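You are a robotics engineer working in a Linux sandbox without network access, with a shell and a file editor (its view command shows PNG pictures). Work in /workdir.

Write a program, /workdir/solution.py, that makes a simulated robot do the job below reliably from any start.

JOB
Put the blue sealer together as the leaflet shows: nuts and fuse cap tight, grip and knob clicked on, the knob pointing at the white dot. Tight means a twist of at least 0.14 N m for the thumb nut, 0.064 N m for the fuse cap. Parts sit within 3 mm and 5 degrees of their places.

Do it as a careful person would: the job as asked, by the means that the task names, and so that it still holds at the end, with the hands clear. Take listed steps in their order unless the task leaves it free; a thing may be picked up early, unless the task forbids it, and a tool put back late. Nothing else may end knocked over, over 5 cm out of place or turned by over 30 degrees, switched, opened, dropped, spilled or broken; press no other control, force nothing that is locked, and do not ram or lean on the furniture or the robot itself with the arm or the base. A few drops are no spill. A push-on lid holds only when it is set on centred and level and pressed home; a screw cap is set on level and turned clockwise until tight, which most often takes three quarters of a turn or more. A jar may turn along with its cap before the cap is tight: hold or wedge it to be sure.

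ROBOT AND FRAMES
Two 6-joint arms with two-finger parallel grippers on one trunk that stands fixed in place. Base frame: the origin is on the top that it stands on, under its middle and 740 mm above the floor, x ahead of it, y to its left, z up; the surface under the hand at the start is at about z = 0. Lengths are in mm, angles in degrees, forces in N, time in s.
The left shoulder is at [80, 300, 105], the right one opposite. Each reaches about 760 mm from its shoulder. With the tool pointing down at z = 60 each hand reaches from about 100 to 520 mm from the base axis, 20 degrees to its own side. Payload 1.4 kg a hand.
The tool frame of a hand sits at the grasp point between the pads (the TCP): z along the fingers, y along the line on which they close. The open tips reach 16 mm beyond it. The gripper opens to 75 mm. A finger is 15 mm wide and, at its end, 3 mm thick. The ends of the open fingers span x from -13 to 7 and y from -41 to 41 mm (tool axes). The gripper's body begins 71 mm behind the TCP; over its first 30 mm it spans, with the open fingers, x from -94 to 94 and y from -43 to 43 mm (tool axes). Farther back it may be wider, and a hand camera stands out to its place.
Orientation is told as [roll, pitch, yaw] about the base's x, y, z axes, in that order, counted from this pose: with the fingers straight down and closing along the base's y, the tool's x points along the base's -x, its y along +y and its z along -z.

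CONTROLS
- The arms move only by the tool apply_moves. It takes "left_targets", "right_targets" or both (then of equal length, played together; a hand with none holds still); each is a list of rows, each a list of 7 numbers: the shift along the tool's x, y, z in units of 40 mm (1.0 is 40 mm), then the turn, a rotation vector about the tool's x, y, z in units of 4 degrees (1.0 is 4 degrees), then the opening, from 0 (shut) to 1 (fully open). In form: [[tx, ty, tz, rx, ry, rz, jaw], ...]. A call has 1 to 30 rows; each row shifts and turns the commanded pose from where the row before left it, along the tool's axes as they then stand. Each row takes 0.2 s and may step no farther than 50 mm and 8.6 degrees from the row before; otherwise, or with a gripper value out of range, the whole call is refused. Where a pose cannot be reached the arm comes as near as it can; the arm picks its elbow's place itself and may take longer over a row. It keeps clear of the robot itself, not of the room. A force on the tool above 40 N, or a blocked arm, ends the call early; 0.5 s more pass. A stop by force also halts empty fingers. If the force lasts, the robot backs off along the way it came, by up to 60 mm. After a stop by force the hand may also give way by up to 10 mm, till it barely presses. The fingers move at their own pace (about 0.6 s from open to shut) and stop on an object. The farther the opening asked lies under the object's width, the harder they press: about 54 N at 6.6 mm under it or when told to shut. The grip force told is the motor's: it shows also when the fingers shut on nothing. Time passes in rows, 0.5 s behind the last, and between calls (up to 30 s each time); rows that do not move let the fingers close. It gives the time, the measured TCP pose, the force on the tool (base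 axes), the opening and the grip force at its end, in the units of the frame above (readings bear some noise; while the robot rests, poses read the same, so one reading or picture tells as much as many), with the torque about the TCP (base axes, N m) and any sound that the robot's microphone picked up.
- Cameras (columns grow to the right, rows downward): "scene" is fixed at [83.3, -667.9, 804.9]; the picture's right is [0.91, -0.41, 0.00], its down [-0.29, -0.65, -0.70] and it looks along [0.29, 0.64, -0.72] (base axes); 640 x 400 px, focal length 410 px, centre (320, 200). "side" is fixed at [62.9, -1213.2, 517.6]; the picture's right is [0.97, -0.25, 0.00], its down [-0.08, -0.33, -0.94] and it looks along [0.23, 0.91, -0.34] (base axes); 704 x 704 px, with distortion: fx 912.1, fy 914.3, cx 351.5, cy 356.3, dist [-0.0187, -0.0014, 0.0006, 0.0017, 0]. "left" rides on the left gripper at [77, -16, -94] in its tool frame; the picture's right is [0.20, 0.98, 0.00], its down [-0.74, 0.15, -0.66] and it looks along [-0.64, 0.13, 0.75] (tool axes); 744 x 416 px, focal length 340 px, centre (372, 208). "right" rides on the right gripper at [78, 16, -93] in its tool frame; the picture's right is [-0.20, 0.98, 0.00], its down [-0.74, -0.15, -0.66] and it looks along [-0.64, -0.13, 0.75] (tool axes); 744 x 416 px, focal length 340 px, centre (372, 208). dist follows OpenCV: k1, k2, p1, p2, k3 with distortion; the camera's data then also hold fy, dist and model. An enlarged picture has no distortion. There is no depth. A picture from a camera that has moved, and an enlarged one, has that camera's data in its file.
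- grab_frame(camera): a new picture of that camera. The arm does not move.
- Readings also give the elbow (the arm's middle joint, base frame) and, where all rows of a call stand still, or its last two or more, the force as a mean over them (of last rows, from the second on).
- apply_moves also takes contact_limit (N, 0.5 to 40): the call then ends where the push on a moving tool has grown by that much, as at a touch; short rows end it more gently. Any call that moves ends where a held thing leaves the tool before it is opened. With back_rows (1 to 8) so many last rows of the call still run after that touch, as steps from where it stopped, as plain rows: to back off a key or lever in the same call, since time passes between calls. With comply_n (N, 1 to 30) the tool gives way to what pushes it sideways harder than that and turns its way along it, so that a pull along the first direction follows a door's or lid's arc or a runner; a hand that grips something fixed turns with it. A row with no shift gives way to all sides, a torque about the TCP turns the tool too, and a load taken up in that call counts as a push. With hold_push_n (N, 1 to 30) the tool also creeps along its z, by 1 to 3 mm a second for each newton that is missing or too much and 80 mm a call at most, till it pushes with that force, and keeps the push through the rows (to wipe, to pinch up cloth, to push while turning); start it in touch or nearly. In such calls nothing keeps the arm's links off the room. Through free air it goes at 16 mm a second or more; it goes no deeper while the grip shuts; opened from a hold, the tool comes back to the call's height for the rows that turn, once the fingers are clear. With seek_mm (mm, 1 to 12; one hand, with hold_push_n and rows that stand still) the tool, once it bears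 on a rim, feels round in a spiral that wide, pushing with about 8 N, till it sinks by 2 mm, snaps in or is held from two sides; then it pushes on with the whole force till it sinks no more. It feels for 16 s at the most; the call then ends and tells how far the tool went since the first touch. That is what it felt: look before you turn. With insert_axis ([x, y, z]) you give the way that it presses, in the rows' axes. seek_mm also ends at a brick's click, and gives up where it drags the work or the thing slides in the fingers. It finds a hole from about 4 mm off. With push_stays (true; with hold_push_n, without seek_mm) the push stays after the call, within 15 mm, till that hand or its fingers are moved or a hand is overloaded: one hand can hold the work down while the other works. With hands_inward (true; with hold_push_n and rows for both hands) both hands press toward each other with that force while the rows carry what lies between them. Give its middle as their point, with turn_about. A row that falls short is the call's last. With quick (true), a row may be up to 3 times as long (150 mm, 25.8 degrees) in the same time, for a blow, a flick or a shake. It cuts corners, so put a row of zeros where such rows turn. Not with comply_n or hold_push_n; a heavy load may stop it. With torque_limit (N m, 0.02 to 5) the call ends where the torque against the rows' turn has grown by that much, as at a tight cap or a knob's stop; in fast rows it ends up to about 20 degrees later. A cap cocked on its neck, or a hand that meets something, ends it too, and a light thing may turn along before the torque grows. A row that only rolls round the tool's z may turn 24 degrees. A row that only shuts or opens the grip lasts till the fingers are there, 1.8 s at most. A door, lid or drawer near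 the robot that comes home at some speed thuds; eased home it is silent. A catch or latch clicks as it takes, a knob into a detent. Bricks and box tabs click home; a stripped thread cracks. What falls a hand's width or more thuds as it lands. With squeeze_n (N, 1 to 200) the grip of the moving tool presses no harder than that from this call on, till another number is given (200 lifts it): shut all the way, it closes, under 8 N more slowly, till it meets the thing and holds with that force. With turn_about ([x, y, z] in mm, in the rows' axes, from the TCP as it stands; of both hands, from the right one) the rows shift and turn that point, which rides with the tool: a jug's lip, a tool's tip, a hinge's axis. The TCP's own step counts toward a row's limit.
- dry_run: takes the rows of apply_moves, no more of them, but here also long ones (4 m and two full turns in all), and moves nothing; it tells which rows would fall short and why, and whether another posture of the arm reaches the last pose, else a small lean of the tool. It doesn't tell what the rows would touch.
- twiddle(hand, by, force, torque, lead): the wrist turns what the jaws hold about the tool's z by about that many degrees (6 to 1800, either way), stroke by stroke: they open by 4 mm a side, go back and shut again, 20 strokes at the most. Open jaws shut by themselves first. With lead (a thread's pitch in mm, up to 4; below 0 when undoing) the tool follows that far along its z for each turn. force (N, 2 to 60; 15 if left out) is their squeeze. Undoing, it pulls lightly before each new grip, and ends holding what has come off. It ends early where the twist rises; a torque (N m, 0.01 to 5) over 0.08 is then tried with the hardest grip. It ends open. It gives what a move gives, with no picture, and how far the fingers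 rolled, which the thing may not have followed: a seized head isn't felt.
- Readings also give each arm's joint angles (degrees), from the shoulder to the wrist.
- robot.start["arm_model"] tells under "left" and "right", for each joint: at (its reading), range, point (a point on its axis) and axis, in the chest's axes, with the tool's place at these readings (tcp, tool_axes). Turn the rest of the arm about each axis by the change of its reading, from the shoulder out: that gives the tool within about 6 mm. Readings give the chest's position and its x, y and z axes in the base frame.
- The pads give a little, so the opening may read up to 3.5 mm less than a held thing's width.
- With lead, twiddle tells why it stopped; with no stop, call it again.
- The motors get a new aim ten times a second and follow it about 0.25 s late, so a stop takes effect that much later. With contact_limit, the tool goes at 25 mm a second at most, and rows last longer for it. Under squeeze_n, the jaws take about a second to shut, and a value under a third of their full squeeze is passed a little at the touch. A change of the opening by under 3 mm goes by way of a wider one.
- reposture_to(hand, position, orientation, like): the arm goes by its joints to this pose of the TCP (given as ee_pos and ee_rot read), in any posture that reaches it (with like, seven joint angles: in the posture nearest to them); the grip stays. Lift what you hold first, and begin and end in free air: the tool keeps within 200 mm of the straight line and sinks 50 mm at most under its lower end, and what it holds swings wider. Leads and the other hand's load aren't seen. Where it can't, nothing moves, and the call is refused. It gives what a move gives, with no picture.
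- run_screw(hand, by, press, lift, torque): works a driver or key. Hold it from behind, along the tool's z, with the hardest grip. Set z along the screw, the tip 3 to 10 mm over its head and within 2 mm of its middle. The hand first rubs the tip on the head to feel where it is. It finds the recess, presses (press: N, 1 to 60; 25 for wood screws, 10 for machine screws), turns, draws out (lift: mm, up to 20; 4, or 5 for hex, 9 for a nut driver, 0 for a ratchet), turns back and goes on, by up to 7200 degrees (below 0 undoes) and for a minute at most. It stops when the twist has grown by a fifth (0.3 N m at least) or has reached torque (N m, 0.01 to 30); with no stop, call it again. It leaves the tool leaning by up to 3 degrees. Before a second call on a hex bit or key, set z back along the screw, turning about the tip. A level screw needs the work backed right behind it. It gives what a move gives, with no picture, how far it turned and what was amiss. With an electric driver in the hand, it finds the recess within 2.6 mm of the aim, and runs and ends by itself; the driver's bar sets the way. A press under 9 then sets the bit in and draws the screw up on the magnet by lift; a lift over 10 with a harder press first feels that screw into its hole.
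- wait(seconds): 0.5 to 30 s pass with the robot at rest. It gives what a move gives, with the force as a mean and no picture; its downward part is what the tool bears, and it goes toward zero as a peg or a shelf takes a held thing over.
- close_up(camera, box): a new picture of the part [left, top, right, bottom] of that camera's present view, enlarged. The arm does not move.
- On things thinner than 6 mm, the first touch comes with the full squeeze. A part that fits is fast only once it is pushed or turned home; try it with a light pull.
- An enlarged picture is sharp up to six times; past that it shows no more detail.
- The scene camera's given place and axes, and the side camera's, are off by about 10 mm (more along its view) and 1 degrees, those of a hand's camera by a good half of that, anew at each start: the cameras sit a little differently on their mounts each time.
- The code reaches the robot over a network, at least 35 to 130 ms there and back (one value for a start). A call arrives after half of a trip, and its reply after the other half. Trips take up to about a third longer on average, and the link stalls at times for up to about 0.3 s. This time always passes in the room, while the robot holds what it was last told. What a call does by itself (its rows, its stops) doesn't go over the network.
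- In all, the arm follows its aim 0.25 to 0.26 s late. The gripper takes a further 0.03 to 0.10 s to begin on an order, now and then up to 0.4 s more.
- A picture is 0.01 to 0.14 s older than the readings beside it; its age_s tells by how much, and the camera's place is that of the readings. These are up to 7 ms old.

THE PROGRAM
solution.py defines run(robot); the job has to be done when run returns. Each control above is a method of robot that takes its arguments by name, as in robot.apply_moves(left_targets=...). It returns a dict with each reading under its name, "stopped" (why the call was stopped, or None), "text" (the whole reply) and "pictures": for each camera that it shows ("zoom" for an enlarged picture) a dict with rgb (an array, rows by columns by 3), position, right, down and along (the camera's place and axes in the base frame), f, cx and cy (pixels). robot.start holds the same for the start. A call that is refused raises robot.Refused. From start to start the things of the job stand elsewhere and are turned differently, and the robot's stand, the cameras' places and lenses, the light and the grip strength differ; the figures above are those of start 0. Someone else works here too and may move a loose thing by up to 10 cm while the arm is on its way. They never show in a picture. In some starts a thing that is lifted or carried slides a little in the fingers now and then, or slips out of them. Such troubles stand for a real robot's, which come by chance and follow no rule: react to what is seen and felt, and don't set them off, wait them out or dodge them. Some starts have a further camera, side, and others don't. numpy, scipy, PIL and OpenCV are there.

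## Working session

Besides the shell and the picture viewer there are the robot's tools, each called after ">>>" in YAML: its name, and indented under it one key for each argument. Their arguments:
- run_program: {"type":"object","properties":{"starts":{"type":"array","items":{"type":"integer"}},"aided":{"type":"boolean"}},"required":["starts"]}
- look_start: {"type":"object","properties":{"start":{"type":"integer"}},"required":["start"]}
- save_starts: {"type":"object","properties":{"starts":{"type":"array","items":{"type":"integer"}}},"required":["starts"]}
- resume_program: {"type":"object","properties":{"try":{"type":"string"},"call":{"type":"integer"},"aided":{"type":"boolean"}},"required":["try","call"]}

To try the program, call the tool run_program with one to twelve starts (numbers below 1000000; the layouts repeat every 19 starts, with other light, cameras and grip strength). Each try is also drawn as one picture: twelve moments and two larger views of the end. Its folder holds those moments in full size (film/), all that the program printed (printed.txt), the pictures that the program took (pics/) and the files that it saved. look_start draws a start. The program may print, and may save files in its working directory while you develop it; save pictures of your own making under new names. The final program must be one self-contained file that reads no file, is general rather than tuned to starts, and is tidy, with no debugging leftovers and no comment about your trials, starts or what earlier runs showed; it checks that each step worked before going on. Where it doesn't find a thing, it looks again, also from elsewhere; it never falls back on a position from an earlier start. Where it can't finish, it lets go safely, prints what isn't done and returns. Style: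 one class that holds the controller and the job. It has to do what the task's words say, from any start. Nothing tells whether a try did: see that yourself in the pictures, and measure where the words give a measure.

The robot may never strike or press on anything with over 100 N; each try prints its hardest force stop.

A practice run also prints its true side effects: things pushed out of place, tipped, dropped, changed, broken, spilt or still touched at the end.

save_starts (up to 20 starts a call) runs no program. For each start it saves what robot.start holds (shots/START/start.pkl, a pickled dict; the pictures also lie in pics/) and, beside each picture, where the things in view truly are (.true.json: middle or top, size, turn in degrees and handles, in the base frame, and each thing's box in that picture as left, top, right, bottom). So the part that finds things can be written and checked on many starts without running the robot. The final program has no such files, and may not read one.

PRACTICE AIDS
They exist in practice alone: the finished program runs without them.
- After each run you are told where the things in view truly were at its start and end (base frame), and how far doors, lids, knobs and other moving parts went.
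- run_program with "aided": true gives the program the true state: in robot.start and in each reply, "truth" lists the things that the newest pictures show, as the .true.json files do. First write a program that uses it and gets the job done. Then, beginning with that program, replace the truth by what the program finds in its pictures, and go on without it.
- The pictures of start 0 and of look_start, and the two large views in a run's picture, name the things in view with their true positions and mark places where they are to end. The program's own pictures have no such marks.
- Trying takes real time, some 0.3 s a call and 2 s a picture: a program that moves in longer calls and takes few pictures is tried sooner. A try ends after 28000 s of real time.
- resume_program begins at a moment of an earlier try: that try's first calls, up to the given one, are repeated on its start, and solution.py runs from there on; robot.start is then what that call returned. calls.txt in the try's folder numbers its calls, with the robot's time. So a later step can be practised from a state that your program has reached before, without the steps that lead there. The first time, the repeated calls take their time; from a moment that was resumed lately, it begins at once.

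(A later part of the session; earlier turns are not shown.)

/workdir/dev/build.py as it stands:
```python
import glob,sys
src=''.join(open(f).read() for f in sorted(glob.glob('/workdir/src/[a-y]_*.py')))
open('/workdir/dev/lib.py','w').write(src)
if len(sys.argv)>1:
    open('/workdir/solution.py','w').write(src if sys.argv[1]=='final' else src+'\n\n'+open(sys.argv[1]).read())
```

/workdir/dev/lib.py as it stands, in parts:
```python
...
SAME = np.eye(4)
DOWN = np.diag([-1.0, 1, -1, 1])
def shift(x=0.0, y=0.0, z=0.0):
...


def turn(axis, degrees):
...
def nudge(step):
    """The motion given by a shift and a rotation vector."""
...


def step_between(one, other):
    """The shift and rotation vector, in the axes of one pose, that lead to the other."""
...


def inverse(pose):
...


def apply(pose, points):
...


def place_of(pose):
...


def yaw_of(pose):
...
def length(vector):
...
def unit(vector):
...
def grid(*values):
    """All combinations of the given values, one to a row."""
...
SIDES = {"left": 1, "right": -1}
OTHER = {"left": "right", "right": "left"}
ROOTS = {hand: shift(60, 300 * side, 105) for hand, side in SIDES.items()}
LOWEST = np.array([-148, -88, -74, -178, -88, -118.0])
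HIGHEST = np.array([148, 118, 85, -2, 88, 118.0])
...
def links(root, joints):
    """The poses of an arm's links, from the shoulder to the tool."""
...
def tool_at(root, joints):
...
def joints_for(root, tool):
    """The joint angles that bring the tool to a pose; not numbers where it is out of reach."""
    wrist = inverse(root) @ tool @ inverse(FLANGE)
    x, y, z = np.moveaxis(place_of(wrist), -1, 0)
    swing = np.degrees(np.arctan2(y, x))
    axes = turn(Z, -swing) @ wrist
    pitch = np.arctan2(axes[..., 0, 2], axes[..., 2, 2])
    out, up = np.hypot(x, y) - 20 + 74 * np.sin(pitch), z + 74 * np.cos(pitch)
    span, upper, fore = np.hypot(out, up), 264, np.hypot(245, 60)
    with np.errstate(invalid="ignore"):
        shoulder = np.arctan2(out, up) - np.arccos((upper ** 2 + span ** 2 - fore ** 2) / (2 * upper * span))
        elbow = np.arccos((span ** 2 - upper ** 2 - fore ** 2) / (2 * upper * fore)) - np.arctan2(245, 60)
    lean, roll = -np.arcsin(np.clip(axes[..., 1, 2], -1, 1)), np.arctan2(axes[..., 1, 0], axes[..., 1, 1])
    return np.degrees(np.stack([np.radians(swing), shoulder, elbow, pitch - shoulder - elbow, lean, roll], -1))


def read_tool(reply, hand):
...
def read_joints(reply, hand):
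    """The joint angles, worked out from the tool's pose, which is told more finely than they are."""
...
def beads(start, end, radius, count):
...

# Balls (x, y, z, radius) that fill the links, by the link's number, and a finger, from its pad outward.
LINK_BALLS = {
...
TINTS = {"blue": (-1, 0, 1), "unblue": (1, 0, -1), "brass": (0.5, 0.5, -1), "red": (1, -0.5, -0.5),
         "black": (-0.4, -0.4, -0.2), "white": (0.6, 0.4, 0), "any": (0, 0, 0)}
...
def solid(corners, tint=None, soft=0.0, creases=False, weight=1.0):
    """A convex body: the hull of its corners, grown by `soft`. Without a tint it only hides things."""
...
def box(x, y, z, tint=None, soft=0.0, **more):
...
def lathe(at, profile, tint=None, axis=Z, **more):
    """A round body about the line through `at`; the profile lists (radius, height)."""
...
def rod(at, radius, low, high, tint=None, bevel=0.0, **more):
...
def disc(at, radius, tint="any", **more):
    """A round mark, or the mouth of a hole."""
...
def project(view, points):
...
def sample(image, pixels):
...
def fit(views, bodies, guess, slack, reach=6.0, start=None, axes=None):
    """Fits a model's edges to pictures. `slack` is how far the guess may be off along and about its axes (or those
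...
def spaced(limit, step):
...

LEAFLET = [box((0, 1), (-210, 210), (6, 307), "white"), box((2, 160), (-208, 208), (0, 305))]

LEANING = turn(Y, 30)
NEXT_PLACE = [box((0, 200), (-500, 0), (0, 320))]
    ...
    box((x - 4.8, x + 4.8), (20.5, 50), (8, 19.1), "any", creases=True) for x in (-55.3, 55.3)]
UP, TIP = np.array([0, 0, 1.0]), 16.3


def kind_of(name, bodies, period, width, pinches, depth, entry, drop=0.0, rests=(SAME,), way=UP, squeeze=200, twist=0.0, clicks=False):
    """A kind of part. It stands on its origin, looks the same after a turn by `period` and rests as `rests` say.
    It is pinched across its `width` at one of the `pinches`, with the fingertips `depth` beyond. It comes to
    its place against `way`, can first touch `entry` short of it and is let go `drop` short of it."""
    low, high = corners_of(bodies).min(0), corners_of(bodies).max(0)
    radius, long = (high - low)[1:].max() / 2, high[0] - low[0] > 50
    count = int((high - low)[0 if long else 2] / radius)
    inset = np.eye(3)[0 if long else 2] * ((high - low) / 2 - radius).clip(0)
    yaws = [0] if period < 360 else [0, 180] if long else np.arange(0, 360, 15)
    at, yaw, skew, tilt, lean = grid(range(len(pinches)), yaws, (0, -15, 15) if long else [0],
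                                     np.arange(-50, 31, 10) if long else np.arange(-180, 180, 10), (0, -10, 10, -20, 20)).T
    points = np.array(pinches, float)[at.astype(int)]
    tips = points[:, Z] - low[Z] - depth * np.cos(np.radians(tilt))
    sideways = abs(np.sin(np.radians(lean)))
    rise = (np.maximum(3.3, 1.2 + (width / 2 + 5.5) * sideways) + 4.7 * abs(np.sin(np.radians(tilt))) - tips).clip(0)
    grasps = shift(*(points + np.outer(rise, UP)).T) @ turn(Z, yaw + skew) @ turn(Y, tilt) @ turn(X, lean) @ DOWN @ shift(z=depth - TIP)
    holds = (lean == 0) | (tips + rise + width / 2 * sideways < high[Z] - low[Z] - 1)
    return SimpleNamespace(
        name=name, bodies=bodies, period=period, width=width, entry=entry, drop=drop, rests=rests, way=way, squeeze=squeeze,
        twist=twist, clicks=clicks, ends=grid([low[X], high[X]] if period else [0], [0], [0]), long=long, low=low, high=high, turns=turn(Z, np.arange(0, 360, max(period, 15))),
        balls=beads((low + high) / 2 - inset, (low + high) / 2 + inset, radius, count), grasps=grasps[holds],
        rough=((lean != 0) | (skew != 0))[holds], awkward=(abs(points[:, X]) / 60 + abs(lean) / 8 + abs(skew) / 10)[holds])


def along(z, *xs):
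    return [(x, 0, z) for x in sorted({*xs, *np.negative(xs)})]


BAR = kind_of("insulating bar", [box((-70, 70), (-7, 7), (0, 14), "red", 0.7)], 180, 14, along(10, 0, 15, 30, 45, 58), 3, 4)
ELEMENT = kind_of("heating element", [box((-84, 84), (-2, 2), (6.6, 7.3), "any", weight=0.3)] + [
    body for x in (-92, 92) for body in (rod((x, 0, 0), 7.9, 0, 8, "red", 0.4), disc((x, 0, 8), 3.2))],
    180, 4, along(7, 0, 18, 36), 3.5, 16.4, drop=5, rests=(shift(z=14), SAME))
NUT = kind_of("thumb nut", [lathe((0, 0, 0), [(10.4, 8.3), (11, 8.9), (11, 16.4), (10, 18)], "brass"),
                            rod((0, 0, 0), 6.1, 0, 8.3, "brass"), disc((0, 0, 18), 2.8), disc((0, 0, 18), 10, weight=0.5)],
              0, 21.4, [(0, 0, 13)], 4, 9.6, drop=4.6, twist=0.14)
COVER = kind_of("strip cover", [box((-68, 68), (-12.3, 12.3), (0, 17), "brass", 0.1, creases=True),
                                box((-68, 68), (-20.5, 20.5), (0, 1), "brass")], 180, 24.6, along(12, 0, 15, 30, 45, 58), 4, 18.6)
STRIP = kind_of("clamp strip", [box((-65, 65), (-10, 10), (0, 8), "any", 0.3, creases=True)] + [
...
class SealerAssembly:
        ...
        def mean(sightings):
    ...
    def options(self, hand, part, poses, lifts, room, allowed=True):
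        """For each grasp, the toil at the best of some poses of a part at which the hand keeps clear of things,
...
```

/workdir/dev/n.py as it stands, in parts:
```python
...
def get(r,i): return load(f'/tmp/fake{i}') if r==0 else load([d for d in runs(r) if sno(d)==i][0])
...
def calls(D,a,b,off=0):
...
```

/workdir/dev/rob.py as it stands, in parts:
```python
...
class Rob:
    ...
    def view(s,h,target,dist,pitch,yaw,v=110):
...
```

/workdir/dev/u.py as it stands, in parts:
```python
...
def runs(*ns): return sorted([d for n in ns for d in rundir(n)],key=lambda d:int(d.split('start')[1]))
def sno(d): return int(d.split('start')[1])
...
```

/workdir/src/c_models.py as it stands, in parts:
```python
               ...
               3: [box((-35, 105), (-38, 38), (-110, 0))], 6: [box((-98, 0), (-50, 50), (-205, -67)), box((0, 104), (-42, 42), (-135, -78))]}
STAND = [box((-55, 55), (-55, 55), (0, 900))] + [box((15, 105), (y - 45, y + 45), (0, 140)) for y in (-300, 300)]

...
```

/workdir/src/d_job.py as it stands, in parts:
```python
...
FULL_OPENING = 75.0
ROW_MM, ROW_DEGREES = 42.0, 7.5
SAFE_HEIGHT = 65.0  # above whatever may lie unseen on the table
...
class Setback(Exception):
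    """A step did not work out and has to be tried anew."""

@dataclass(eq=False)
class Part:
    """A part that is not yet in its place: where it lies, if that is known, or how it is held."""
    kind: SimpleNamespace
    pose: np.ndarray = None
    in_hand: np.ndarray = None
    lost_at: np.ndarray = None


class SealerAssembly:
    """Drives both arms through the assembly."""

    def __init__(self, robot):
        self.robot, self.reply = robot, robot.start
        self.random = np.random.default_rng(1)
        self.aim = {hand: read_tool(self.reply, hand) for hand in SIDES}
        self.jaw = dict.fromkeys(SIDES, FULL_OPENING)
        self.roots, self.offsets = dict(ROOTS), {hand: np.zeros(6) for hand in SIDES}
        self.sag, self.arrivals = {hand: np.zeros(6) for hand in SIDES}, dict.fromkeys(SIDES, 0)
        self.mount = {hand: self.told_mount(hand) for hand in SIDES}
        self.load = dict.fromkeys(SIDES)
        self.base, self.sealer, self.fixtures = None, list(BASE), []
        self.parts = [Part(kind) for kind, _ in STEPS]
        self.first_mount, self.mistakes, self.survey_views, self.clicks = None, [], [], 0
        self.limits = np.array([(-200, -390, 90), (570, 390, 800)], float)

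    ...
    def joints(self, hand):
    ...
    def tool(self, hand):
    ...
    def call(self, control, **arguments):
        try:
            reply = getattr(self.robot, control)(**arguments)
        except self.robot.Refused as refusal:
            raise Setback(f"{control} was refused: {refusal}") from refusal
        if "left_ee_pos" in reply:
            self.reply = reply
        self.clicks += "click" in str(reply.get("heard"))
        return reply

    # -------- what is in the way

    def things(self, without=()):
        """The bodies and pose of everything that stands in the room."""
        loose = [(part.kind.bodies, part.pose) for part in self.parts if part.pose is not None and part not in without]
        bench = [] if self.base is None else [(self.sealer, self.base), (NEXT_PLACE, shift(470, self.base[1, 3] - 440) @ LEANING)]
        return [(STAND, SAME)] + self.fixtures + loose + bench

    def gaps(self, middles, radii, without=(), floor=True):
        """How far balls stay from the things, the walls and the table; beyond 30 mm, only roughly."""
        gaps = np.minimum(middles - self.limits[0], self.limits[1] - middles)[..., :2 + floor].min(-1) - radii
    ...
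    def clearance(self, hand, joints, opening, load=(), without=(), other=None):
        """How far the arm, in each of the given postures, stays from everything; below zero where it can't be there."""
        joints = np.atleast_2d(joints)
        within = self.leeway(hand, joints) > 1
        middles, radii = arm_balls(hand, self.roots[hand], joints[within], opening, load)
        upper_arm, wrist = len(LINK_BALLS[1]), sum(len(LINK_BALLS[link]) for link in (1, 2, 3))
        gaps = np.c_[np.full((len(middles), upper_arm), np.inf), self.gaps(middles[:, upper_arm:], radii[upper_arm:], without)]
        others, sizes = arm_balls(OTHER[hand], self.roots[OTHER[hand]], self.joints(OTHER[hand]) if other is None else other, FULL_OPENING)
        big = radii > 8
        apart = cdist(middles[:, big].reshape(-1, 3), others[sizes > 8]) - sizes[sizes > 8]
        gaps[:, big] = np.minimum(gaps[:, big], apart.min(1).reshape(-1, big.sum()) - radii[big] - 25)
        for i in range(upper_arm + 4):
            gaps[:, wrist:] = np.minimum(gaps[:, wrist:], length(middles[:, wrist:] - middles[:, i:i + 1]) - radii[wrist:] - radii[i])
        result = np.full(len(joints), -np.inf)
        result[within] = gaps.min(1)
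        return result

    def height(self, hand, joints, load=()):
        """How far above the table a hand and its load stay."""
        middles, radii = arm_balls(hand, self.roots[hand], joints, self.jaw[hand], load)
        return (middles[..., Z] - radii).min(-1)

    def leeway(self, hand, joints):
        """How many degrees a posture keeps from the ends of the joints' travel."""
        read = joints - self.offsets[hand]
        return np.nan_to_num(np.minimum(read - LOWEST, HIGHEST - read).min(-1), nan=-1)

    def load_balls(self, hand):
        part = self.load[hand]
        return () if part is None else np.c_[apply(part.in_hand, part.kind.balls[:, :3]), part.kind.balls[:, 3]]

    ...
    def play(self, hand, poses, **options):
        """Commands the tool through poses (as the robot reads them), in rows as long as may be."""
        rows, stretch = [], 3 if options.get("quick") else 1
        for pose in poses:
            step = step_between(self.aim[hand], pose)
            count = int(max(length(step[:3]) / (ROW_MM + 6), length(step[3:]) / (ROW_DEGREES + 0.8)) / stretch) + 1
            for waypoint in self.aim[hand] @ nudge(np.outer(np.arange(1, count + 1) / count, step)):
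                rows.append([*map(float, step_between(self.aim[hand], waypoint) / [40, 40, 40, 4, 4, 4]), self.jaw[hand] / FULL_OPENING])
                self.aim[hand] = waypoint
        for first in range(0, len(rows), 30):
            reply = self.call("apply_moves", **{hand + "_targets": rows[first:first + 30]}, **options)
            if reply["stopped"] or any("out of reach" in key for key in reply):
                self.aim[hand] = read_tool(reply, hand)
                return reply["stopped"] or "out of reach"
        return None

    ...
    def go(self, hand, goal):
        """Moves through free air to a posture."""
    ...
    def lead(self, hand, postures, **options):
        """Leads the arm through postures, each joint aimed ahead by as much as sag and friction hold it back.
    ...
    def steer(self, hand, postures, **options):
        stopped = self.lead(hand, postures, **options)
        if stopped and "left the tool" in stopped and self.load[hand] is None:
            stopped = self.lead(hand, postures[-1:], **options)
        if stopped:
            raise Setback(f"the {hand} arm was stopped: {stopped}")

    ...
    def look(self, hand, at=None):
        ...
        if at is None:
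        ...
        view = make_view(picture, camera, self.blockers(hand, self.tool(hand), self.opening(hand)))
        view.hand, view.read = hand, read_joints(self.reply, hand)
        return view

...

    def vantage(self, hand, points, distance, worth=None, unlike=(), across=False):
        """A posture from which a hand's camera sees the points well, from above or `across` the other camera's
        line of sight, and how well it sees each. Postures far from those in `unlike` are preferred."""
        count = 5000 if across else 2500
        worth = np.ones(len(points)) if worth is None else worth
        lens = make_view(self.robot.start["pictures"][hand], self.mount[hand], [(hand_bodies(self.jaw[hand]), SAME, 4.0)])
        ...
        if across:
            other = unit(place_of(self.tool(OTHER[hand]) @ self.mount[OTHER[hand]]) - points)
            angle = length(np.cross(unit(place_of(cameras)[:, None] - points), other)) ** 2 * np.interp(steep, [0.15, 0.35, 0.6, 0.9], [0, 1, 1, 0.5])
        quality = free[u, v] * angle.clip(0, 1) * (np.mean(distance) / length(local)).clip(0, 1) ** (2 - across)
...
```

```bash
cd /workdir; cp -r src dev/src_020; python - <<'E'
import re
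p='/workdir/src/a_geometry.py';s=open(p).read()
s=s.replace('''    """The joint angles that bring the tool to a pose; not numbers where it is out of reach."""''','''    """The joint angles that bring the tool to a pose; where it is out of reach, the elbow's is out of its range."""''')
s=s.replace('''    with np.errstate(invalid="ignore"):
        shoulder = np.arctan2(out, up) - np.arccos((upper ** 2 + span ** 2 - fore ** 2) / (2 * upper * span))
        elbow = np.arccos((span ** 2 - upper ** 2 - fore ** 2) / (2 * upper * fore)) - np.arctan2(245, 60)
''','''    shoulder = np.arctan2(out, up) - np.arccos(np.clip((upper ** 2 + span ** 2 - fore ** 2) / (2 * upper * span), -1, 1))
    elbow = np.arccos(np.clip((span ** 2 - upper ** 2 - fore ** 2) / (2 * upper * fore), -1, 1)) - np.arctan2(245, 60)
''')
i=s.index('# Balls (x, y, z, radius)')
s=s[:i]+'''# Balls (x, y, z, radius) that fill the links, by the link's number, the left hand, and a finger, from its pad outward.
LINK_BALLS = {1: beads((0, 0, 40), (0, 0, 264), 42, 6), 2: beads((0, 0, 60), (245, 0, 60), 40, 7), 3: beads((50, 0, -74), (72, 0, -74), 42, 2)}
HAND_BALLS = np.r_[beads((-44, 0, -170), (-44, 0, -105), 35, 3), beads((-10, 0, -120), (55, 0, -103), 12, 4), [(80, -16, -100, 22)],
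                   beads((6, -32, -76), (6, 32, -76), 15, 4), beads((-82, -32, -82), (-82, 32, -82), 19, 4)]
FINGER_BALLS = np.r_[beads((4, 1.4, 15), (-4, 1.4, 15), 1.4, 4), beads((4.5, 2, 9), (-8, 2, 9), 2, 4),
                     beads((4.5, 2.6, 1), (-14, 2.6, 1), 2.6, 4), beads((4, 3.6, -10), (-22, 3.6, -10), 3.6, 4),
                     beads((2, 6, -24), (-32, 5, -24), 6, 4), beads((0, 10, -42), (-48, 7, -42), 9, 4),
                     beads((-2, 12, -60), (-88, 6, -62), 12, 5)]


def hand_balls(hand, opening, load=()):
    """The middles, in the tool's frame, and the radii of the balls that fill a hand and what it holds."""
    groups = [HAND_BALLS * [1, SIDES[hand], 1, 1], FINGER_BALLS, FINGER_BALLS * [1, -1, 1, 1], np.reshape(load, (-1, 4))]
    travel = np.outer(np.repeat([0, 0.5, -0.5, 0], [len(group) for group in groups]), (0, 1, 0))
    return np.vstack(groups)[:, :3] + np.multiply.outer(opening, travel), np.vstack(groups)[:, 3]


def arm_balls(hand, root, joints, opening, load=()):
    """The middles and radii of the balls that fill an arm, from the shoulder out."""
    poses = links(root, joints)
    groups = [(link, balls[:, :3], balls[:, 3]) for link, balls in LINK_BALLS.items()] + [(6, *hand_balls(hand, opening, load))]
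    return np.concatenate([apply(poses[link], middles) for link, middles, _ in groups], -2), np.concatenate([radii for *_, radii in groups])


def apart(middles, radii, others, sizes):
    """How far each of some sets of balls stays from other balls, less a margin that grows with their size."""
    both = radii[:, None] + sizes
    both += (0.35 * both).clip(None, 25)
    return np.array([(cdist(balls, others) - both).min() for balls in middles])
'''
open(p,'w').write(s)

p='/workdir/src/c_models.py';s=open(p).read()
s=s.replace('''LEAFLET = [box((0, 1), (-210, 210), (6, 307), "white"), box((2, 160), (-208, 208), (0, 305))]

''','''LEAFLET = [box((0, 1), (-210, 210), (6, 307), "white"), box((2, 160), (-150, 150), (0, 305))]
''')
i=s.index('UP, TIP = ')
s=s[:i]+'''UP, TIP = np.array([0, 0, 1.0]), 16.3
PINCH = shift(z=TIP - 4)
UPSIDE_DOWN, ON_SIDE, TOPPLED = turn(X, 180), turn(X, 90), turn(Y, 90)


def along(z, *xs):
    return [(x, 0, z) for x in sorted({*xs, *np.negative(xs)})]


def extent(bodies, pose=SAME):
    """The lowest and the highest corner of the box round a model."""
    corners = np.vstack([apply(pose, body.corners) + way * body.soft for body in bodies for way in (-1, 1)])
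    return corners.min(0), corners.max(0)


def grasps_of(bodies, period, long, width, depth, pinches, lying=SAME):
    """The tool's poses for pinching a part across a `width` at one of the `pinches`, from above as it is `lying`, with
    the fingertips `depth` beyond. Also: those poses once the pads have squared the part up, and how awkward they are."""
    low, high = extent(bodies, lying)
    yaws = [0] if period < 360 and lying is SAME else [0, 180] if long or lying is TOPPLED else np.arange(0, 360, 15 if period else 360)
    at, yaw, skew, tilt, lean = grid(range(len(pinches)), yaws, (0, -15, 15) if long else [0], spaced(50, 10), spaced(20, 10)).T
    points = apply(lying, pinches)[at.astype(int)]
    tips, sideways = points[:, Z] - low[Z] - depth * np.cos(np.radians(tilt)), abs(np.sin(np.radians(lean)))
    lowest = min(3.3, (high - low)[Z] / 4 if not long else 3.3)
    rise = (np.maximum(lowest, 1.2 + (width / 2 + 5.5) * sideways) + 4.7 * abs(np.sin(np.radians(tilt))) - tips).clip(0)
    keep = tips + rise + width / 2 * sideways < (high - low)[Z] - 1
    at = inverse(lying) @ shift(*(points + np.outer(rise, UP)).T)
    poses, squared = (at @ turn(Z, yaw + k * skew) @ turn(Y, tilt) @ turn(X, k * lean) @ DOWN @ shift(z=depth - TIP) for k in (1, 0))
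    rough = (lean != 0) | (skew != 0) | (lying is not SAME)
    return [x[keep] for x in (poses, squared, np.full(len(keep), width), rough, abs(points[:, X]) * long / 60 + abs(lean) / 8 + abs(skew) / 10)]


def kind_of(name, bodies, period, holds, entry, drop=0.0, rests=None, way=UP, play=2.2, squeeze=200, twist=0.0, clicks=False):
    """A kind of part. It stands on its origin and looks the same after a turn by `period`. It is taken by one of
    its `holds` (see grasps_of), the first of which serves to fit it, and may lie as they or its `rests` say.
    It comes to its place against `way`, can first touch `entry` short of it, is let go `drop` short of it
    and is taken to be there when it is seen less than `play` short of it."""
    low, high = extent(bodies)
    radius, long = (high - low)[1:].max() / 2, high[X] - low[X] > 50
    inset = np.eye(3)[X if long else Z] * ((high - low) / 2 - radius).clip(0)
    grasps, squared, widths, rough, awkward = map(np.concatenate, zip(*(grasps_of(bodies, period, long, *hold) for hold in holds)))
    rests = [shift(z=-extent(bodies, rest)[0][Z]) @ rest for rest in rests or [SAME] + [hold[3] for hold in holds[1:]]]
    return SimpleNamespace(
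        name=name, bodies=bodies, period=period, width=holds[0][0], entry=entry, drop=drop, rests=rests, way=way, play=play,
        squeeze=squeeze, twist=twist, clicks=clicks, long=long, low=low, high=high, middle=(low + high) / 2,
        ends=grid([low[X], high[X]] if long else [0], [0], [0]), turns=turn(Z, np.arange(0, 360, max(period, 15))),
        balls=beads((low + high) / 2 - inset, (low + high) / 2 + inset, radius, int((high - low)[X if long else Z] / radius)),
        grasps=grasps, squared=squared, widths=widths, rough=rough, awkward=awkward)


def round_holds(width, z, depth):
    return [(width, depth, [(0, 0, z)], lying) for lying in (SAME, UPSIDE_DOWN, TOPPLED)]


def lever_bodies():
    lug = [(132 + 11 * np.cos(a), y, 11 - 11 * np.sin(a)) for a in np.linspace(0, np.pi, 19) for y in (-14, 14)]
    return [box((-143, 140.5), (-14, 14), (21, 36), "blue", 3), box((-78, 52), (-6, 6), (3.5, 21), "any", weight=0.5),
            box((-78, 52), (-6, 6), (0, 3.5), "red"), solid([*lug, *grid((121, 143), (-14, 14), [22])], "any", creases=True),
            rod((-121.5, 0, 0), 3.8, 36, 46, "unblue", 1, weight=4), *(disc((132, y, 11), 3.5, axis=Y, weight=3) for y in (-14, 14))]


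STATIONS = (0, 15, 30, 45, 57)
BAR = kind_of("insulating bar", [box((-70, 70), (-7, 7), (0, 14), "red", 0.7)], 180, [(14, 4, along(10, *STATIONS))], 4)
ELEMENT = kind_of(
    "heating element", [box((-84, 84), (-2, 2), (6.6, 7.3), "any", weight=0.3)] + [
        body for x in (-92, 92) for body in (rod((x, 0, 0), 7.9, 0, 8, "red", 0.4), disc((x, 0, 8), 3.2), disc((x, 0, 0), 3.2))], 180,
    [(4, 5, along(7, 0, 18, 36)), (15.8, 3, along(4, 92), UPSIDE_DOWN), (8, 4, along(4, 92), ON_SIDE)], 16.4, drop=7, play=4)
NUT = kind_of(
    "thumb nut", [lathe((0, 0, 0), [(10.4, 8.3), (11, 8.9), (11, 16.4), (10, 18)], "brass"), rod((0, 0, 0), 6.1, 0, 8.3, "brass"),
                  disc((0, 0, 18), 2.8), disc((0, 0, 18), 10, weight=0.5), disc((0, 0, 0), 2.8), disc((0, 0, 0), 6)], 0,
    round_holds(21.4, 13, 4), 9.6, drop=4.6, twist=0.14)
COVER = kind_of(
    "strip cover", [box((-68, 68), (-12.3, 12.3), (0, 17), "brass", 0.1, creases=True), box((-68, 68), (-20.5, 20.5), (0, 1), "brass")], 180,
    [(24.6, 5, along(10, *STATIONS)), (41, 5, along(1, *STATIONS), UPSIDE_DOWN), (17, 6, np.add(along(8.5, *STATIONS), (0, 9, 0)), ON_SIDE)],
    18.6, rests=[SAME, UPSIDE_DOWN, turn(X, 117)])
STRIP = kind_of(
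    "clamp strip", [box((-65, 65), (-10, 10), (0, 8), "any", 0.3, creases=True)] + [
        disc((x, 0, z), 2.9, weight=3) for x in (-52, 0, 52) for z in (0, 8)], 180,
    [(20, 3, along(6.5, *STATIONS)), (8, 5, along(4, *STATIONS), ON_SIDE)], 17.6, drop=13.6)
FUSE = kind_of("fuse", [rod((0, 0, 0), 2.95, 0, 32, "any", 0.4, creases=True)], 0,
               [(6, 4, [(0, 0, 24)]), (6, 3, [(0, 0, 6)], TOPPLED)], 16, play=5, squeeze=12)
KNOB = kind_of(
    "timer knob", [lathe((0, 0, 0), [(12.9, 1), (12.8, 16), (12.4, 16.6)], "any", weight=0.3), disc((0, 0, 16.6), 12.6, "white"),
                   rod((0, 0, 0), 14.2, 0, 1, "any", weight=0.3), box((-1.15, 1.15), (-12, -0.1), (16.6, 16.9), "red", weight=3)], 360,
    round_holds(26, 10.5, 4.5), 11.5, drop=2, clicks=True)
CAP = kind_of("fuse cap", [lathe((0, 0, 0), [(10, 0), (10, 18), (9.25, 22)], "black"), disc((0, 0, 22), 9, weight=0.5)], 0,
              round_holds(19.6, 14, 5), 17, drop=2.5, twist=0.064)
LEVER = kind_of("pressure arm", lever_bodies(), 360, [(28, 6, along(29, 0, 20, 40, 60)), (28, 6, along(26, 0, 20, 40, 60), UPSIDE_DOWN)] + [
    (36, 8, along(18, 0, 20, 40), turn(X, roll)) for roll in (90, -90)], 22)
PIN = kind_of(
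    "hinge pin", [lathe((0, 0, 0), [(8.1, -14), (8.9, -13.2), (8.9, -0.8), (8.1, 0)], "black", axis=X),
                  lathe((0, 0, 0), [(3, 0), (3, 48.2), (2, 50)], "any", axis=X, weight=0.3)], 360,
    [(17.8, 5, [(-8.5, 0, 0)]), (14, -3.6, [(-7, 0, 0)], turn(Z, 90))], 50, drop=1, rests=[turn(Y, 7)], way=np.array([0, -1.0, 0]))
PIN.turns = turn(X, spaced(45, 15))
GRIP = kind_of("palm grip", [lathe((0, 0, 0), [(19.3, 13), (19.85, 15), (19.85, 20), (18.5, 22.6), (12, 25.2), (3, 26)], "black"),
                             rod((0, 0, 0), 15.5, 0, 13, "black")], 0, round_holds(39.6, 17, 8), 10, drop=2, clicks=True)
PEG = shift(-121.5, 0, 36)

# The leaflet's steps: each part with its place on the base.
STEPS = [(BAR, SAME), (ELEMENT, shift(z=8)), (NUT, shift(92, 0, 16)), (NUT, shift(-92, 0, 16)), (COVER, SAME),
         (STRIP, shift(0, 25.5, 1)), (STRIP, shift(0, -25.5, 1)), (NUT, shift(0, 25.5, 9)), (NUT, shift(0, -25.5, 9)),
         (FUSE, shift(-58, -62)), (KNOB, shift(55, -62)), (CAP, shift(-58, -62, 15.2)), (LEVER, shift(13, 0, 16.9)),
         (PIN, shift(145, -23, 27.7) @ turn(Z, 90)), (GRIP, shift(13, 0, 16.9) @ PEG)]


def pointed(view, pose):
    """The knob's pose, turned so that its pointer lies where a picture shows red."""
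    poses = pose @ turn(Z, np.arange(0, 360, 4))
    colours = sample(view.rgb, project(view, apply(poses, grid([0], np.arange(-9, -3), [16.8]))))
    pose = poses[cv2.GaussianBlur((np.log(colours + 8) @ TINTS["red"]).mean(1), (1, 5), 0).argmax()]
    pointer, score = fit([view], KNOB.bodies[-1:], pose, (1.5, 1.5, 0.1, 0.1, 0.1, 12), 5)
    return pose @ turn(Z, yaw_of(inverse(pose) @ pointer) * (score > 0.4))


def between_pads(in_hand, grasp):
    """How a part can sit between flat pads: as a grasp says, but for a shift along them and a turn about their axis."""
    x, _, z, _, tilt, _ = step_between(PINCH, in_hand @ grasp @ PINCH)
    return PINCH @ shift(x, 0, z) @ turn(Y, tilt) @ inverse(grasp @ PINCH)
'''
open(p,'w').write(s)
E
cd dev; python build.py; python - <<'E'
from lib import *
np.set_printoptions(precision=1,suppress=True)
for k in {id(k):k for k,_ in STEPS}.values():
    print(k.name,len(k.grasps),(~k.rough).sum(),np.unique(k.widths),k.low,k.high,[place_of(r)[2].round(1) for r in k.rests],len(k.balls))
E
```

```text
insulating bar 1485 99 [14] [-70.  -7.   0.] [70.  7. 14.] [np.float64(0.0)] 20
heating element 1557 55 [ 4.   8.  15.8] [-99.9  -7.9  -0. ] [99.9  7.9  8. ] [np.float64(0.0), np.float64(8.0), np.float64(7.9)] 25
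thumb nut 220 11 [21.4] [-11. -11.  -0.] [11. 11. 18.] [np.float64(0.0), np.float64(18.0), np.float64(11.0)] 1
strip cover 6021 99 [17.  24.6 41. ] [-68.  -20.5   0. ] [68.  20.5 17. ] [np.float64(0.0), np.float64(17.0), np.float64(18.7)] 6
clamp strip 3429 99 [ 8 20] [-65. -10.  -0.] [65. 10.  8.] [np.float64(0.0), np.float64(10.0)] 13
fuse 93 11 [6] [-3. -3.  0.] [ 3.  3. 32.] [np.float64(0.0), np.float64(3.0)] 2
timer knob 2750 264 [26] [-14.2 -14.2   0. ] [14.2 14.2 16.9] [np.float64(0.0), np.float64(16.9), np.float64(14.2)] 1
fuse cap 220 11 [19.6] [-10. -10.   0.] [10. 10. 22.] [np.float64(0.0), np.float64(22.0), np.float64(10.0)] 2
pressure arm 7920 154 [28 36] [-143.  -14.    0.] [143.  14.  46.] [np.float64(0.0), np.float64(46.0), np.float64(14.0), np.float64(14.0)] 12
hinge pin 660 22 [14.  17.8] [-14.   -8.9  -8.9] [50.   8.9  8.9] [np.float64(8.9)] 7
palm grip 220 11 [39.6] [-19.9 -19.9   0. ] [19.9 19.9 26. ] [np.float64(0.0), np.float64(26.0), np.float64(19.8)] 1
```

```bash
cd /workdir; python - <<'E'
def edit(name,*pairs):
    p='/workdir/src/'+name;s=open(p).read()
    for a,b in pairs:
        assert s.count(a)==1,(name,a[:70],s.count(a))
        s=s.replace(a,b)
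    open(p,'w').write(s)
def between(name,a,b):
    s=open('/workdir/src/'+name).read();i=s.index(a);return s[i:s.index(b,i+1)] if b else s[i:]
edit('c_models.py',
('''(0, -15, 15) if long else [0], spaced(50, 10), spaced(20, 10)).T''','''spaced(15 * long, 15), np.arange(-50, 60 - 20 * long, 10), spaced(20, 10)).T'''),
('''    lowest = min(3.3, (high - low)[Z] / 4 if not long else 3.3)
''','''    lowest = (points[:, Z] - low[Z] - depth).clip(1.2, 3.3)
'''),
('''for roll in (90, -90)], 22)''','''for roll in (90, -90)], 22, rests=[SAME, turn(Y, 2.2) @ UPSIDE_DOWN, ON_SIDE, turn(X, -90)])'''))
edit('d_job.py',
(between('d_job.py','@dataclass','class SealerAssembly'),'''@dataclass(eq=False)
class Part:
    """A part that is not yet in its place: where it lies, or how it is held, or where it was lost."""
    kind: SimpleNamespace
    pose: np.ndarray = None
    in_hand: np.ndarray = None
    grasp: int = None
    lost_at: np.ndarray = None
    fallen: bool = False
    clicked: bool = False

    def middle(self):
        return self.lost_at if self.pose is None else apply(self.pose, self.kind.middle)[0]

    def lose(self):
        self.lost_at, self.pose, self.in_hand, self.fallen = self.middle(), None, None, True

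    def caught_at(self, opening):
        width = self.kind.widths[self.grasp]
        return opening > max(width - 4.5, 1)


'''),
('''        self.first_mount, self.mistakes, self.survey_views, self.clicks = None, [], [], 0
''','''        self.first_mount, self.survey_views, self.setbacks = None, [], 0
        self.mistakes, self.refused = [], {hand: [] for hand in SIDES}
'''),
('''        self.clicks += "click" in str(reply.get("heard"))
        return reply
''','''        return reply

    def check_loads(self):
        """Takes note of a load that has clicked home or slipped out of the fingers."""
        for hand, part in self.load.items():
            if part is not None and not part.caught_at(self.opening(hand)):
                part.pose, self.load[hand] = self.tool(hand) @ part.in_hand, None
                part.lose()
                raise Setback(f"the {part.kind.name} slipped out of the {hand} hand")
            if part is not None and part.kind.clicks:
                part.clicked |= "snap" in str(self.reply.get("heard"))
'''),
(between('d_job.py','''        joints = np.atleast_2d(joints)''','    def height'),'''        joints, rival = np.atleast_2d(joints), OTHER[hand]
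        within = self.leeway(hand, joints) > 1
        middles, radii = arm_balls(hand, self.roots[hand], joints[within], np.broadcast_to(opening, len(joints))[within], load)
        upper_arm, wrist = len(LINK_BALLS[1]), sum(map(len, LINK_BALLS.values()))
        gaps = self.gaps(middles[:, upper_arm:], radii[upper_arm:], without).min(1)
        for i in range(upper_arm + 4):
            gaps = np.minimum(gaps, (length(middles[:, wrist:] - middles[:, i:i + 1]) - radii[wrist:] - radii[i]).min(1) - 8 * (i < upper_arm))
        others = arm_balls(rival, self.roots[rival], self.joints(rival) if other is None else other, self.opening(rival),
                           () if self.load[rival] in without else self.load_balls(rival))
        result = np.full(len(joints), -np.inf)
        result[within] = np.minimum(gaps, apart(middles, radii, *others))
        return result

'''),
(between('d_job.py','''        """How many degrees a posture keeps''','    def load_balls'),'''        """How many degrees a posture keeps from the ends of the joints' travel and from postures that were refused."""
        read = joints - self.offsets[hand]
        leeways = [(read - LOWEST).min(-1), (HIGHEST - read).min(-1), joints[..., 2] - LOWEST[2]]
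        return np.min(leeways + [abs(read - posture).max(-1) - 5 for posture in self.refused[hand]], 0)

'''),
(between('d_job.py','''        rows, stretch = [], 3''','    def go('),'''        path, stretch = [self.aim[hand]], 3 if options.get("quick") else 1
        for pose in poses:
            step = step_between(path[-1], pose)
            count = int(max(length(step[:3]) / (ROW_MM + 6), length(step[3:]) / (ROW_DEGREES + 0.8)) / stretch) + 1
            path += list(path[-1] @ nudge(np.outer(np.arange(1, count + 1) / count, step)))
        for first in range(0, len(path) - 1, 30):
            some = np.array(path[first:first + 31])
            rows = np.c_[step_between(some[:-1], some[1:]) / [40, 40, 40, 4, 4, 4], np.full(len(some) - 1, self.jaw[hand] / FULL_OPENING)]
            reply = self.call("apply_moves", **{hand + "_targets": rows.tolist()}, **options)
            short = any("out of reach" in key for key in reply) and length(step_between(some[-1], read_tool(reply, hand))) > 20
            self.aim[hand] = read_tool(reply, hand) if reply["stopped"] or short else some[-1]
            self.check_loads()
            if short:
                self.refused[hand].append(joints_for(ROOTS[hand], some[-1]))
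                return "out of reach"
            if reply["stopped"] and "left the tool" in reply["stopped"] and self.load[hand] is None:
                return self.play(hand, path[-1:], **options)
            if reply["stopped"]:
                return reply["stopped"]
        return None

    def route(self, hand, goal):
        """Postures that lead to the goal, on a low arch or by way of another, as clear of things as its ends allow."""
        start, load, root = self.joints(hand), self.load_balls(hand), self.roots[hand]
        opening = max(self.opening(hand), self.jaw[hand])
        ends = self.clearance(hand, np.array([start, goal]), opening, load)
        margin = np.minimum(np.nan_to_num(ends[0], neginf=-1e9) - 2 + np.arange(33), ends[1] - 2 + np.arange(33)[::-1])
        arch = shift(z=np.outer([0, 15, 30, 50, 75, 110], np.interp(np.arange(33), [0, 6, 26, 32], [0, 1, 1, 0])))
        arches = joints_for(root, arch @ tool_at(root, np.linspace(start, goal, 33)))
        wildness = np.linspace(0, 1, 300)[:, None] ** 0.75
        vias = (start + goal) / 2 + wildness * (self.random.normal(size=(300, 6)) * [30, 45, 45, 40, 30, 30] - [0, 25, 5, -10, 0, 0])
        vias = vias.clip(LOWEST + 8, HIGHEST - 8)
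        floor = np.linspace(*self.height(hand, np.array([start, goal]), load), 33).clip(None, SAFE_HEIGHT) - 3

        def paths(needed):
            yield from arches[abs(np.diff(arches, axis=1)).max((1, 2)) < 20]
            for via in vias[self.clearance(hand, vias, opening, load) >= needed[16]]:
                yield np.vstack([np.linspace(start, via, 17)[:-1], np.linspace(via, goal, 17)])

        for needed in (np.minimum(margin, 15), np.minimum(margin, 6)):
            for path in paths(needed):
                if (self.height(hand, path, load) >= floor).all() and all(
                        (self.clearance(hand, path[some], opening, load) >= needed[some]).all() for some in (np.s_[4::4], np.s_[1:])):
                    return path
        raise Setback("there is no free way")

'''),
('''        if stopped and "left the tool" in stopped and self.load[hand] is None:
            stopped = self.lead(hand, postures[-1:], **options)
''',''),
('''    def vantage(self, hand, points, distance, worth=None, unlike=(), across=False):
        """A posture from which a hand's camera sees the points well, from above or `across` the other camera's
        line of sight, and how well it sees each. Postures far from those in `unlike` are preferred."""
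        count = 5000 if across else 2500
''','''    def nearest(self, place):
        return min(SIDES, key=lambda hand: abs(length(place - place_of(self.roots[hand])) - 280))

    def vantage(self, hand, points, distance, worth=None, unlike=(), eye=None):
        """A posture from which a hand's camera sees the points well, from above or across the line of sight of
        another `eye`, and how well it sees each. Postures far from those in `unlike` are preferred."""
        across = eye is not None
        count = 5000 if across else 2500
'''),
('''            other = unit(place_of(self.tool(OTHER[hand]) @ self.mount[OTHER[hand]]) - points)
            angle = length(np.cross(unit(place_of(cameras)[:, None] - points), other)) ** 2''','''            angle = length(np.cross(unit(place_of(cameras)[:, None] - points), unit(eye - points))) ** 2'''),
('''        view.hand, view.read = hand, read_joints(self.reply, hand)
''','''        view.hand, view.read = hand, read_joints(self.reply, hand)
'''))
edit('c_models.py',('''STAND = [box((-55, 55), (-55, 55), (0, 900))] + [box((15, 105), (y - 45, y + 45), (0, 140)) for y in (-300, 300)]''','''STAND = [box((-55, 55), (-55, 55), (0, 900))] + [box((15, 108), (y - 48, y + 48), (0, 145)) for y in (-300, 300)]'''))
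E
cd dev; cat > q.py <<'E'
from n import *
D=pickle.load(open(runs(20)[0]+'/dev.pkl','rb'))
for i,(name,k,r) in enumerate(D['log'],1):
    if r.get('stopped') and i>1:
        h='right' if 'left_targets' in k else 'left'
        print(i,h,D['log'][i-2][2].get(h+'_ee_pos'),r[h+'_ee_pos'],D['log'][i][2].get(h+'_ee_pos'),r['stopped'][:60])
D=pickle.load(open([d for d in runs(20) if sno(d)==16][0]+'/dev.pkl','rb'))
calls(D,230,240)
print([ (n,[x for x in r if 'ee_pos' in x]) for n,k,r in D['log'][:14]])
for d in runs(20):
    D=pickle.load(open(d+'/dev.pkl','rb'))
    aim={h:read_tool(D['start'],h) for h in SIDES};out=[]
    for i,(name,k,r) in enumerate(D['log'],1):
        if name!='apply_moves': continue
        h='left' if 'left_targets' in k else 'right'
        for row in k[h+'_targets']: aim[h]=aim[h]@nudge(np.array(row[:6])*[40,40,40,4,4,4])
        if r['stopped']: aim[h]=read_tool(r,h)
        if sno(d) in(13,16) and (i<12 or 228<i<245): print(sno(d),i,h,step_between(aim[h],read_tool(r,h)))
        out.append(length(step_between(aim[h],read_tool(r,h))))
    print(sno(d),np.percentile(out,[50,90,99]))
E
python q.py
```

```text
94 right None [242.9, -29.3, 202.9] [242.9, -29.2, 202.9] stopped in row 6 (left hand): the held thing left the tool; 
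162 left [208.8, 300.1, 265.9] [208.9, 300.0, 265.9] [208.9, 299.9, 265.9] stopped in row 8 (right hand): the held thing left the tool;
329 right [199.7, -299.2, 259.2] [199.7, -299.0, 259.2] [199.7, -299.0, 259.2] stopped in row 10 (left hand): the torque grew by the amount
230 l 15 257.2 [153.5, 159.8, 97.5] [-1.3, 7.9, 6.7] [1.1, -1.0, 1.4] 74.4 0.1   
232 l 14 260.9 [165.1, 272.0, 91.5] [2.4, 15.6, -73.7] [0.7, -0.2, 0.7] 35.8 0.1   ['left hand out of reach, approached as far as the arm can']
233 l 1 261.9 [164.2, 272.4, 90.9] [2.3, 15.7, -73.9] [1.0, 0.3, 0.0] 45.8 0.0   
234 l 5 263.5 [160.7, 275.3, 101.7] [2.0, 16.2, -74.2] [-0.4, 0.1, -0.7] 45.8 0.2   
235 l 3 264.6 [157.0, 279.8, 125.7] [7.1, 14.4, -73.9] [0.4, 0.5, -1.1] 45.8 0.0   
236 r 1 265.4 [202.2, -305.1, 263.7] [-3.4, -43.5, 3.4] [-0.3, -0.1, 1.1] 75.1 0.1   
237 r 4 266.8 [204.8, -305.2, 275.6] [-3.5, -43.8, 3.5] [0.7, 0.4, -0.5] 75.1 0.1   
238 r 3 268.1 [207.8, -305.3, 303.6] [-3.4, -44.0, 3.5] [-1.0, 0.3, -2.0] 75.1 0.0   
239 r 1 271.4 [200.6, -305.8, 264.4] [-3.4, -43.4, 3.4] [-0.2, 0.1, -0.4] 75.1 0.1   
240 l 12 274.9 [254.6, 643.8, 94.5] [28.3, 11.7, -43.8] [0.5, -1.5, -0.4] 45.8 0.1   
[('apply_moves', ['left_ee_pos', 'right_ee_pos']), ('apply_moves', ['left_ee_pos', 'right_ee_pos']), ('apply_moves', ['left_ee_pos', 'right_ee_pos']), ('apply_moves', ['left_ee_pos', 'right_ee_pos']), ('apply_moves', ['left_ee_pos', 'right_ee_pos']), ('close_up', []), ('apply_moves', ['left_ee_pos', 'right_ee_pos']), ('close_up', []), ('apply_moves', ['left_ee_pos', 'right_ee_pos']), ('apply_moves', ['left_ee_pos', 'right_ee_pos']), ('apply_moves', ['left_ee_pos', 'right_ee_pos']), ('apply_moves', ['left_ee_pos', 'right_ee_pos']), ('apply_moves', ['left_ee_pos', 'right_ee_pos']), ('apply_moves', ['left_ee_pos',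 'right_ee_pos'])]
0 [ 6.9 12.3 18.6]
3 [ 4.4  7.4 10.7]
5 [ 5.4  9.8 42.6]
10 [ 5.3 10.6 43.5]
13 1 left [ 1.4 -0.3 -0.2  0.  -0.4  0.1]
13 2 left [ 1.3 -0.5 -0.9  0.1  0.7 -0. ]
13 3 right [ 0.9  0.6  5.6  0.  -0.1 -0.1]
13 4 right [ 0.6  0.8  5.3 -0.7 -1.1 -0.3]
13 5 left [ 5.7  3.6 -3.2 -0.6  0.2 -0. ]
13 7 left [ 0.6 -0.2 -2.8 -0.5 -0.7 -0.7]
13 9 left [ 0.7  0.9 -7.1 -0.7 -0.7 -0.6]
13 10 left [-0.4  0.4 -4.5 -0.5  0.4  0.7]
13 11 left [-1.4  1.5 -5.8 -0.8  0.2  0.7]
13 232 right [ 5.   1.2  8.2 -0.5  0.4 -0.2]
13 233 right [ 3.7 -0.9  5.3  0.5 -0.1 -0.3]
13 234 right [ 5.8  1.   6.1 -0.2  0.6  0.1]
13 235 right [ 4.9 -0.3  8.6 -0.   0.4 -0. ]
13 240 right [ 1.   1.   7.1 -0.7 -1.  -1. ]
13 241 left [-0.6  4.1 -2.7 -0.8 -0.5 -0.3]
13 243 left [ 1.   0.7 -2.3  0.3 -0.2 -0.4]
13 [ 4.5  8.3 12.3]
16 1 left [ 1.4 -0.3  0.   0.1 -0.2  0. ]
16 2 left [-5.4 -0.7 -0.2  0.1 -0.8 -0.3]
16 3 right [ 1.6  0.3 -1.7 -0.1 -0.6 -0. ]
16 4 right [-0.6 -0.9 -1.5  0.6  0.4  0.5]
16 5 left [ 0.2  5.2 -2.1 -0.6 -0.3  0.8]
16 7 left [-0.8  0.  -3.6  0.7  0.4 -0.8]
16 9 left [-1.5  0.5 -5.5  0.7  0.1 -0.8]
16 10 left [-0.5 -0.7 -7.   0.5 -0.8  0.6]
16 11 left [-0.9 -0.8 -7.7  0.4 -0.6 -0.1]
16 230 left [-6.2 -2.5 -1.3 -0.5 -0.1 -1.7]
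16 232 left [-19.4  10.1 -16.9  -1.2  -5.5 -19.3]
16 233 left [-19.3   9.2 -16.2  -1.1  -5.4 -19.1]
16 234 left [-16.7   4.6 -11.3  -0.7  -4.5 -18.9]
16 235 left [-18.3   2.1 -10.9  -0.8  -3.1 -18.6]
16 236 right [-2.5 -0.1  0.1 -0.1 -0.4 -0.2]
16 237 right [-1.3 -0.   2.   0.  -0.7 -0. ]
16 238 right [-1.8 -0.1  2.   0.1 -0.6  0.2]
16 239 right [-1.8 -0.8 -1.5 -0.1 -0.3 -0.2]
16 240 left [ 61.4 -82.5 -20.    1.7   1.5 -19.3]
16 242 left [ 37.7  84.8 -15.8  -2.6   2.  -18. ]
16 244 left [ 33.7  85.7 -17.1  -2.7   1.2 -18.2]
16 [  6.3  89.8 102.7]
```

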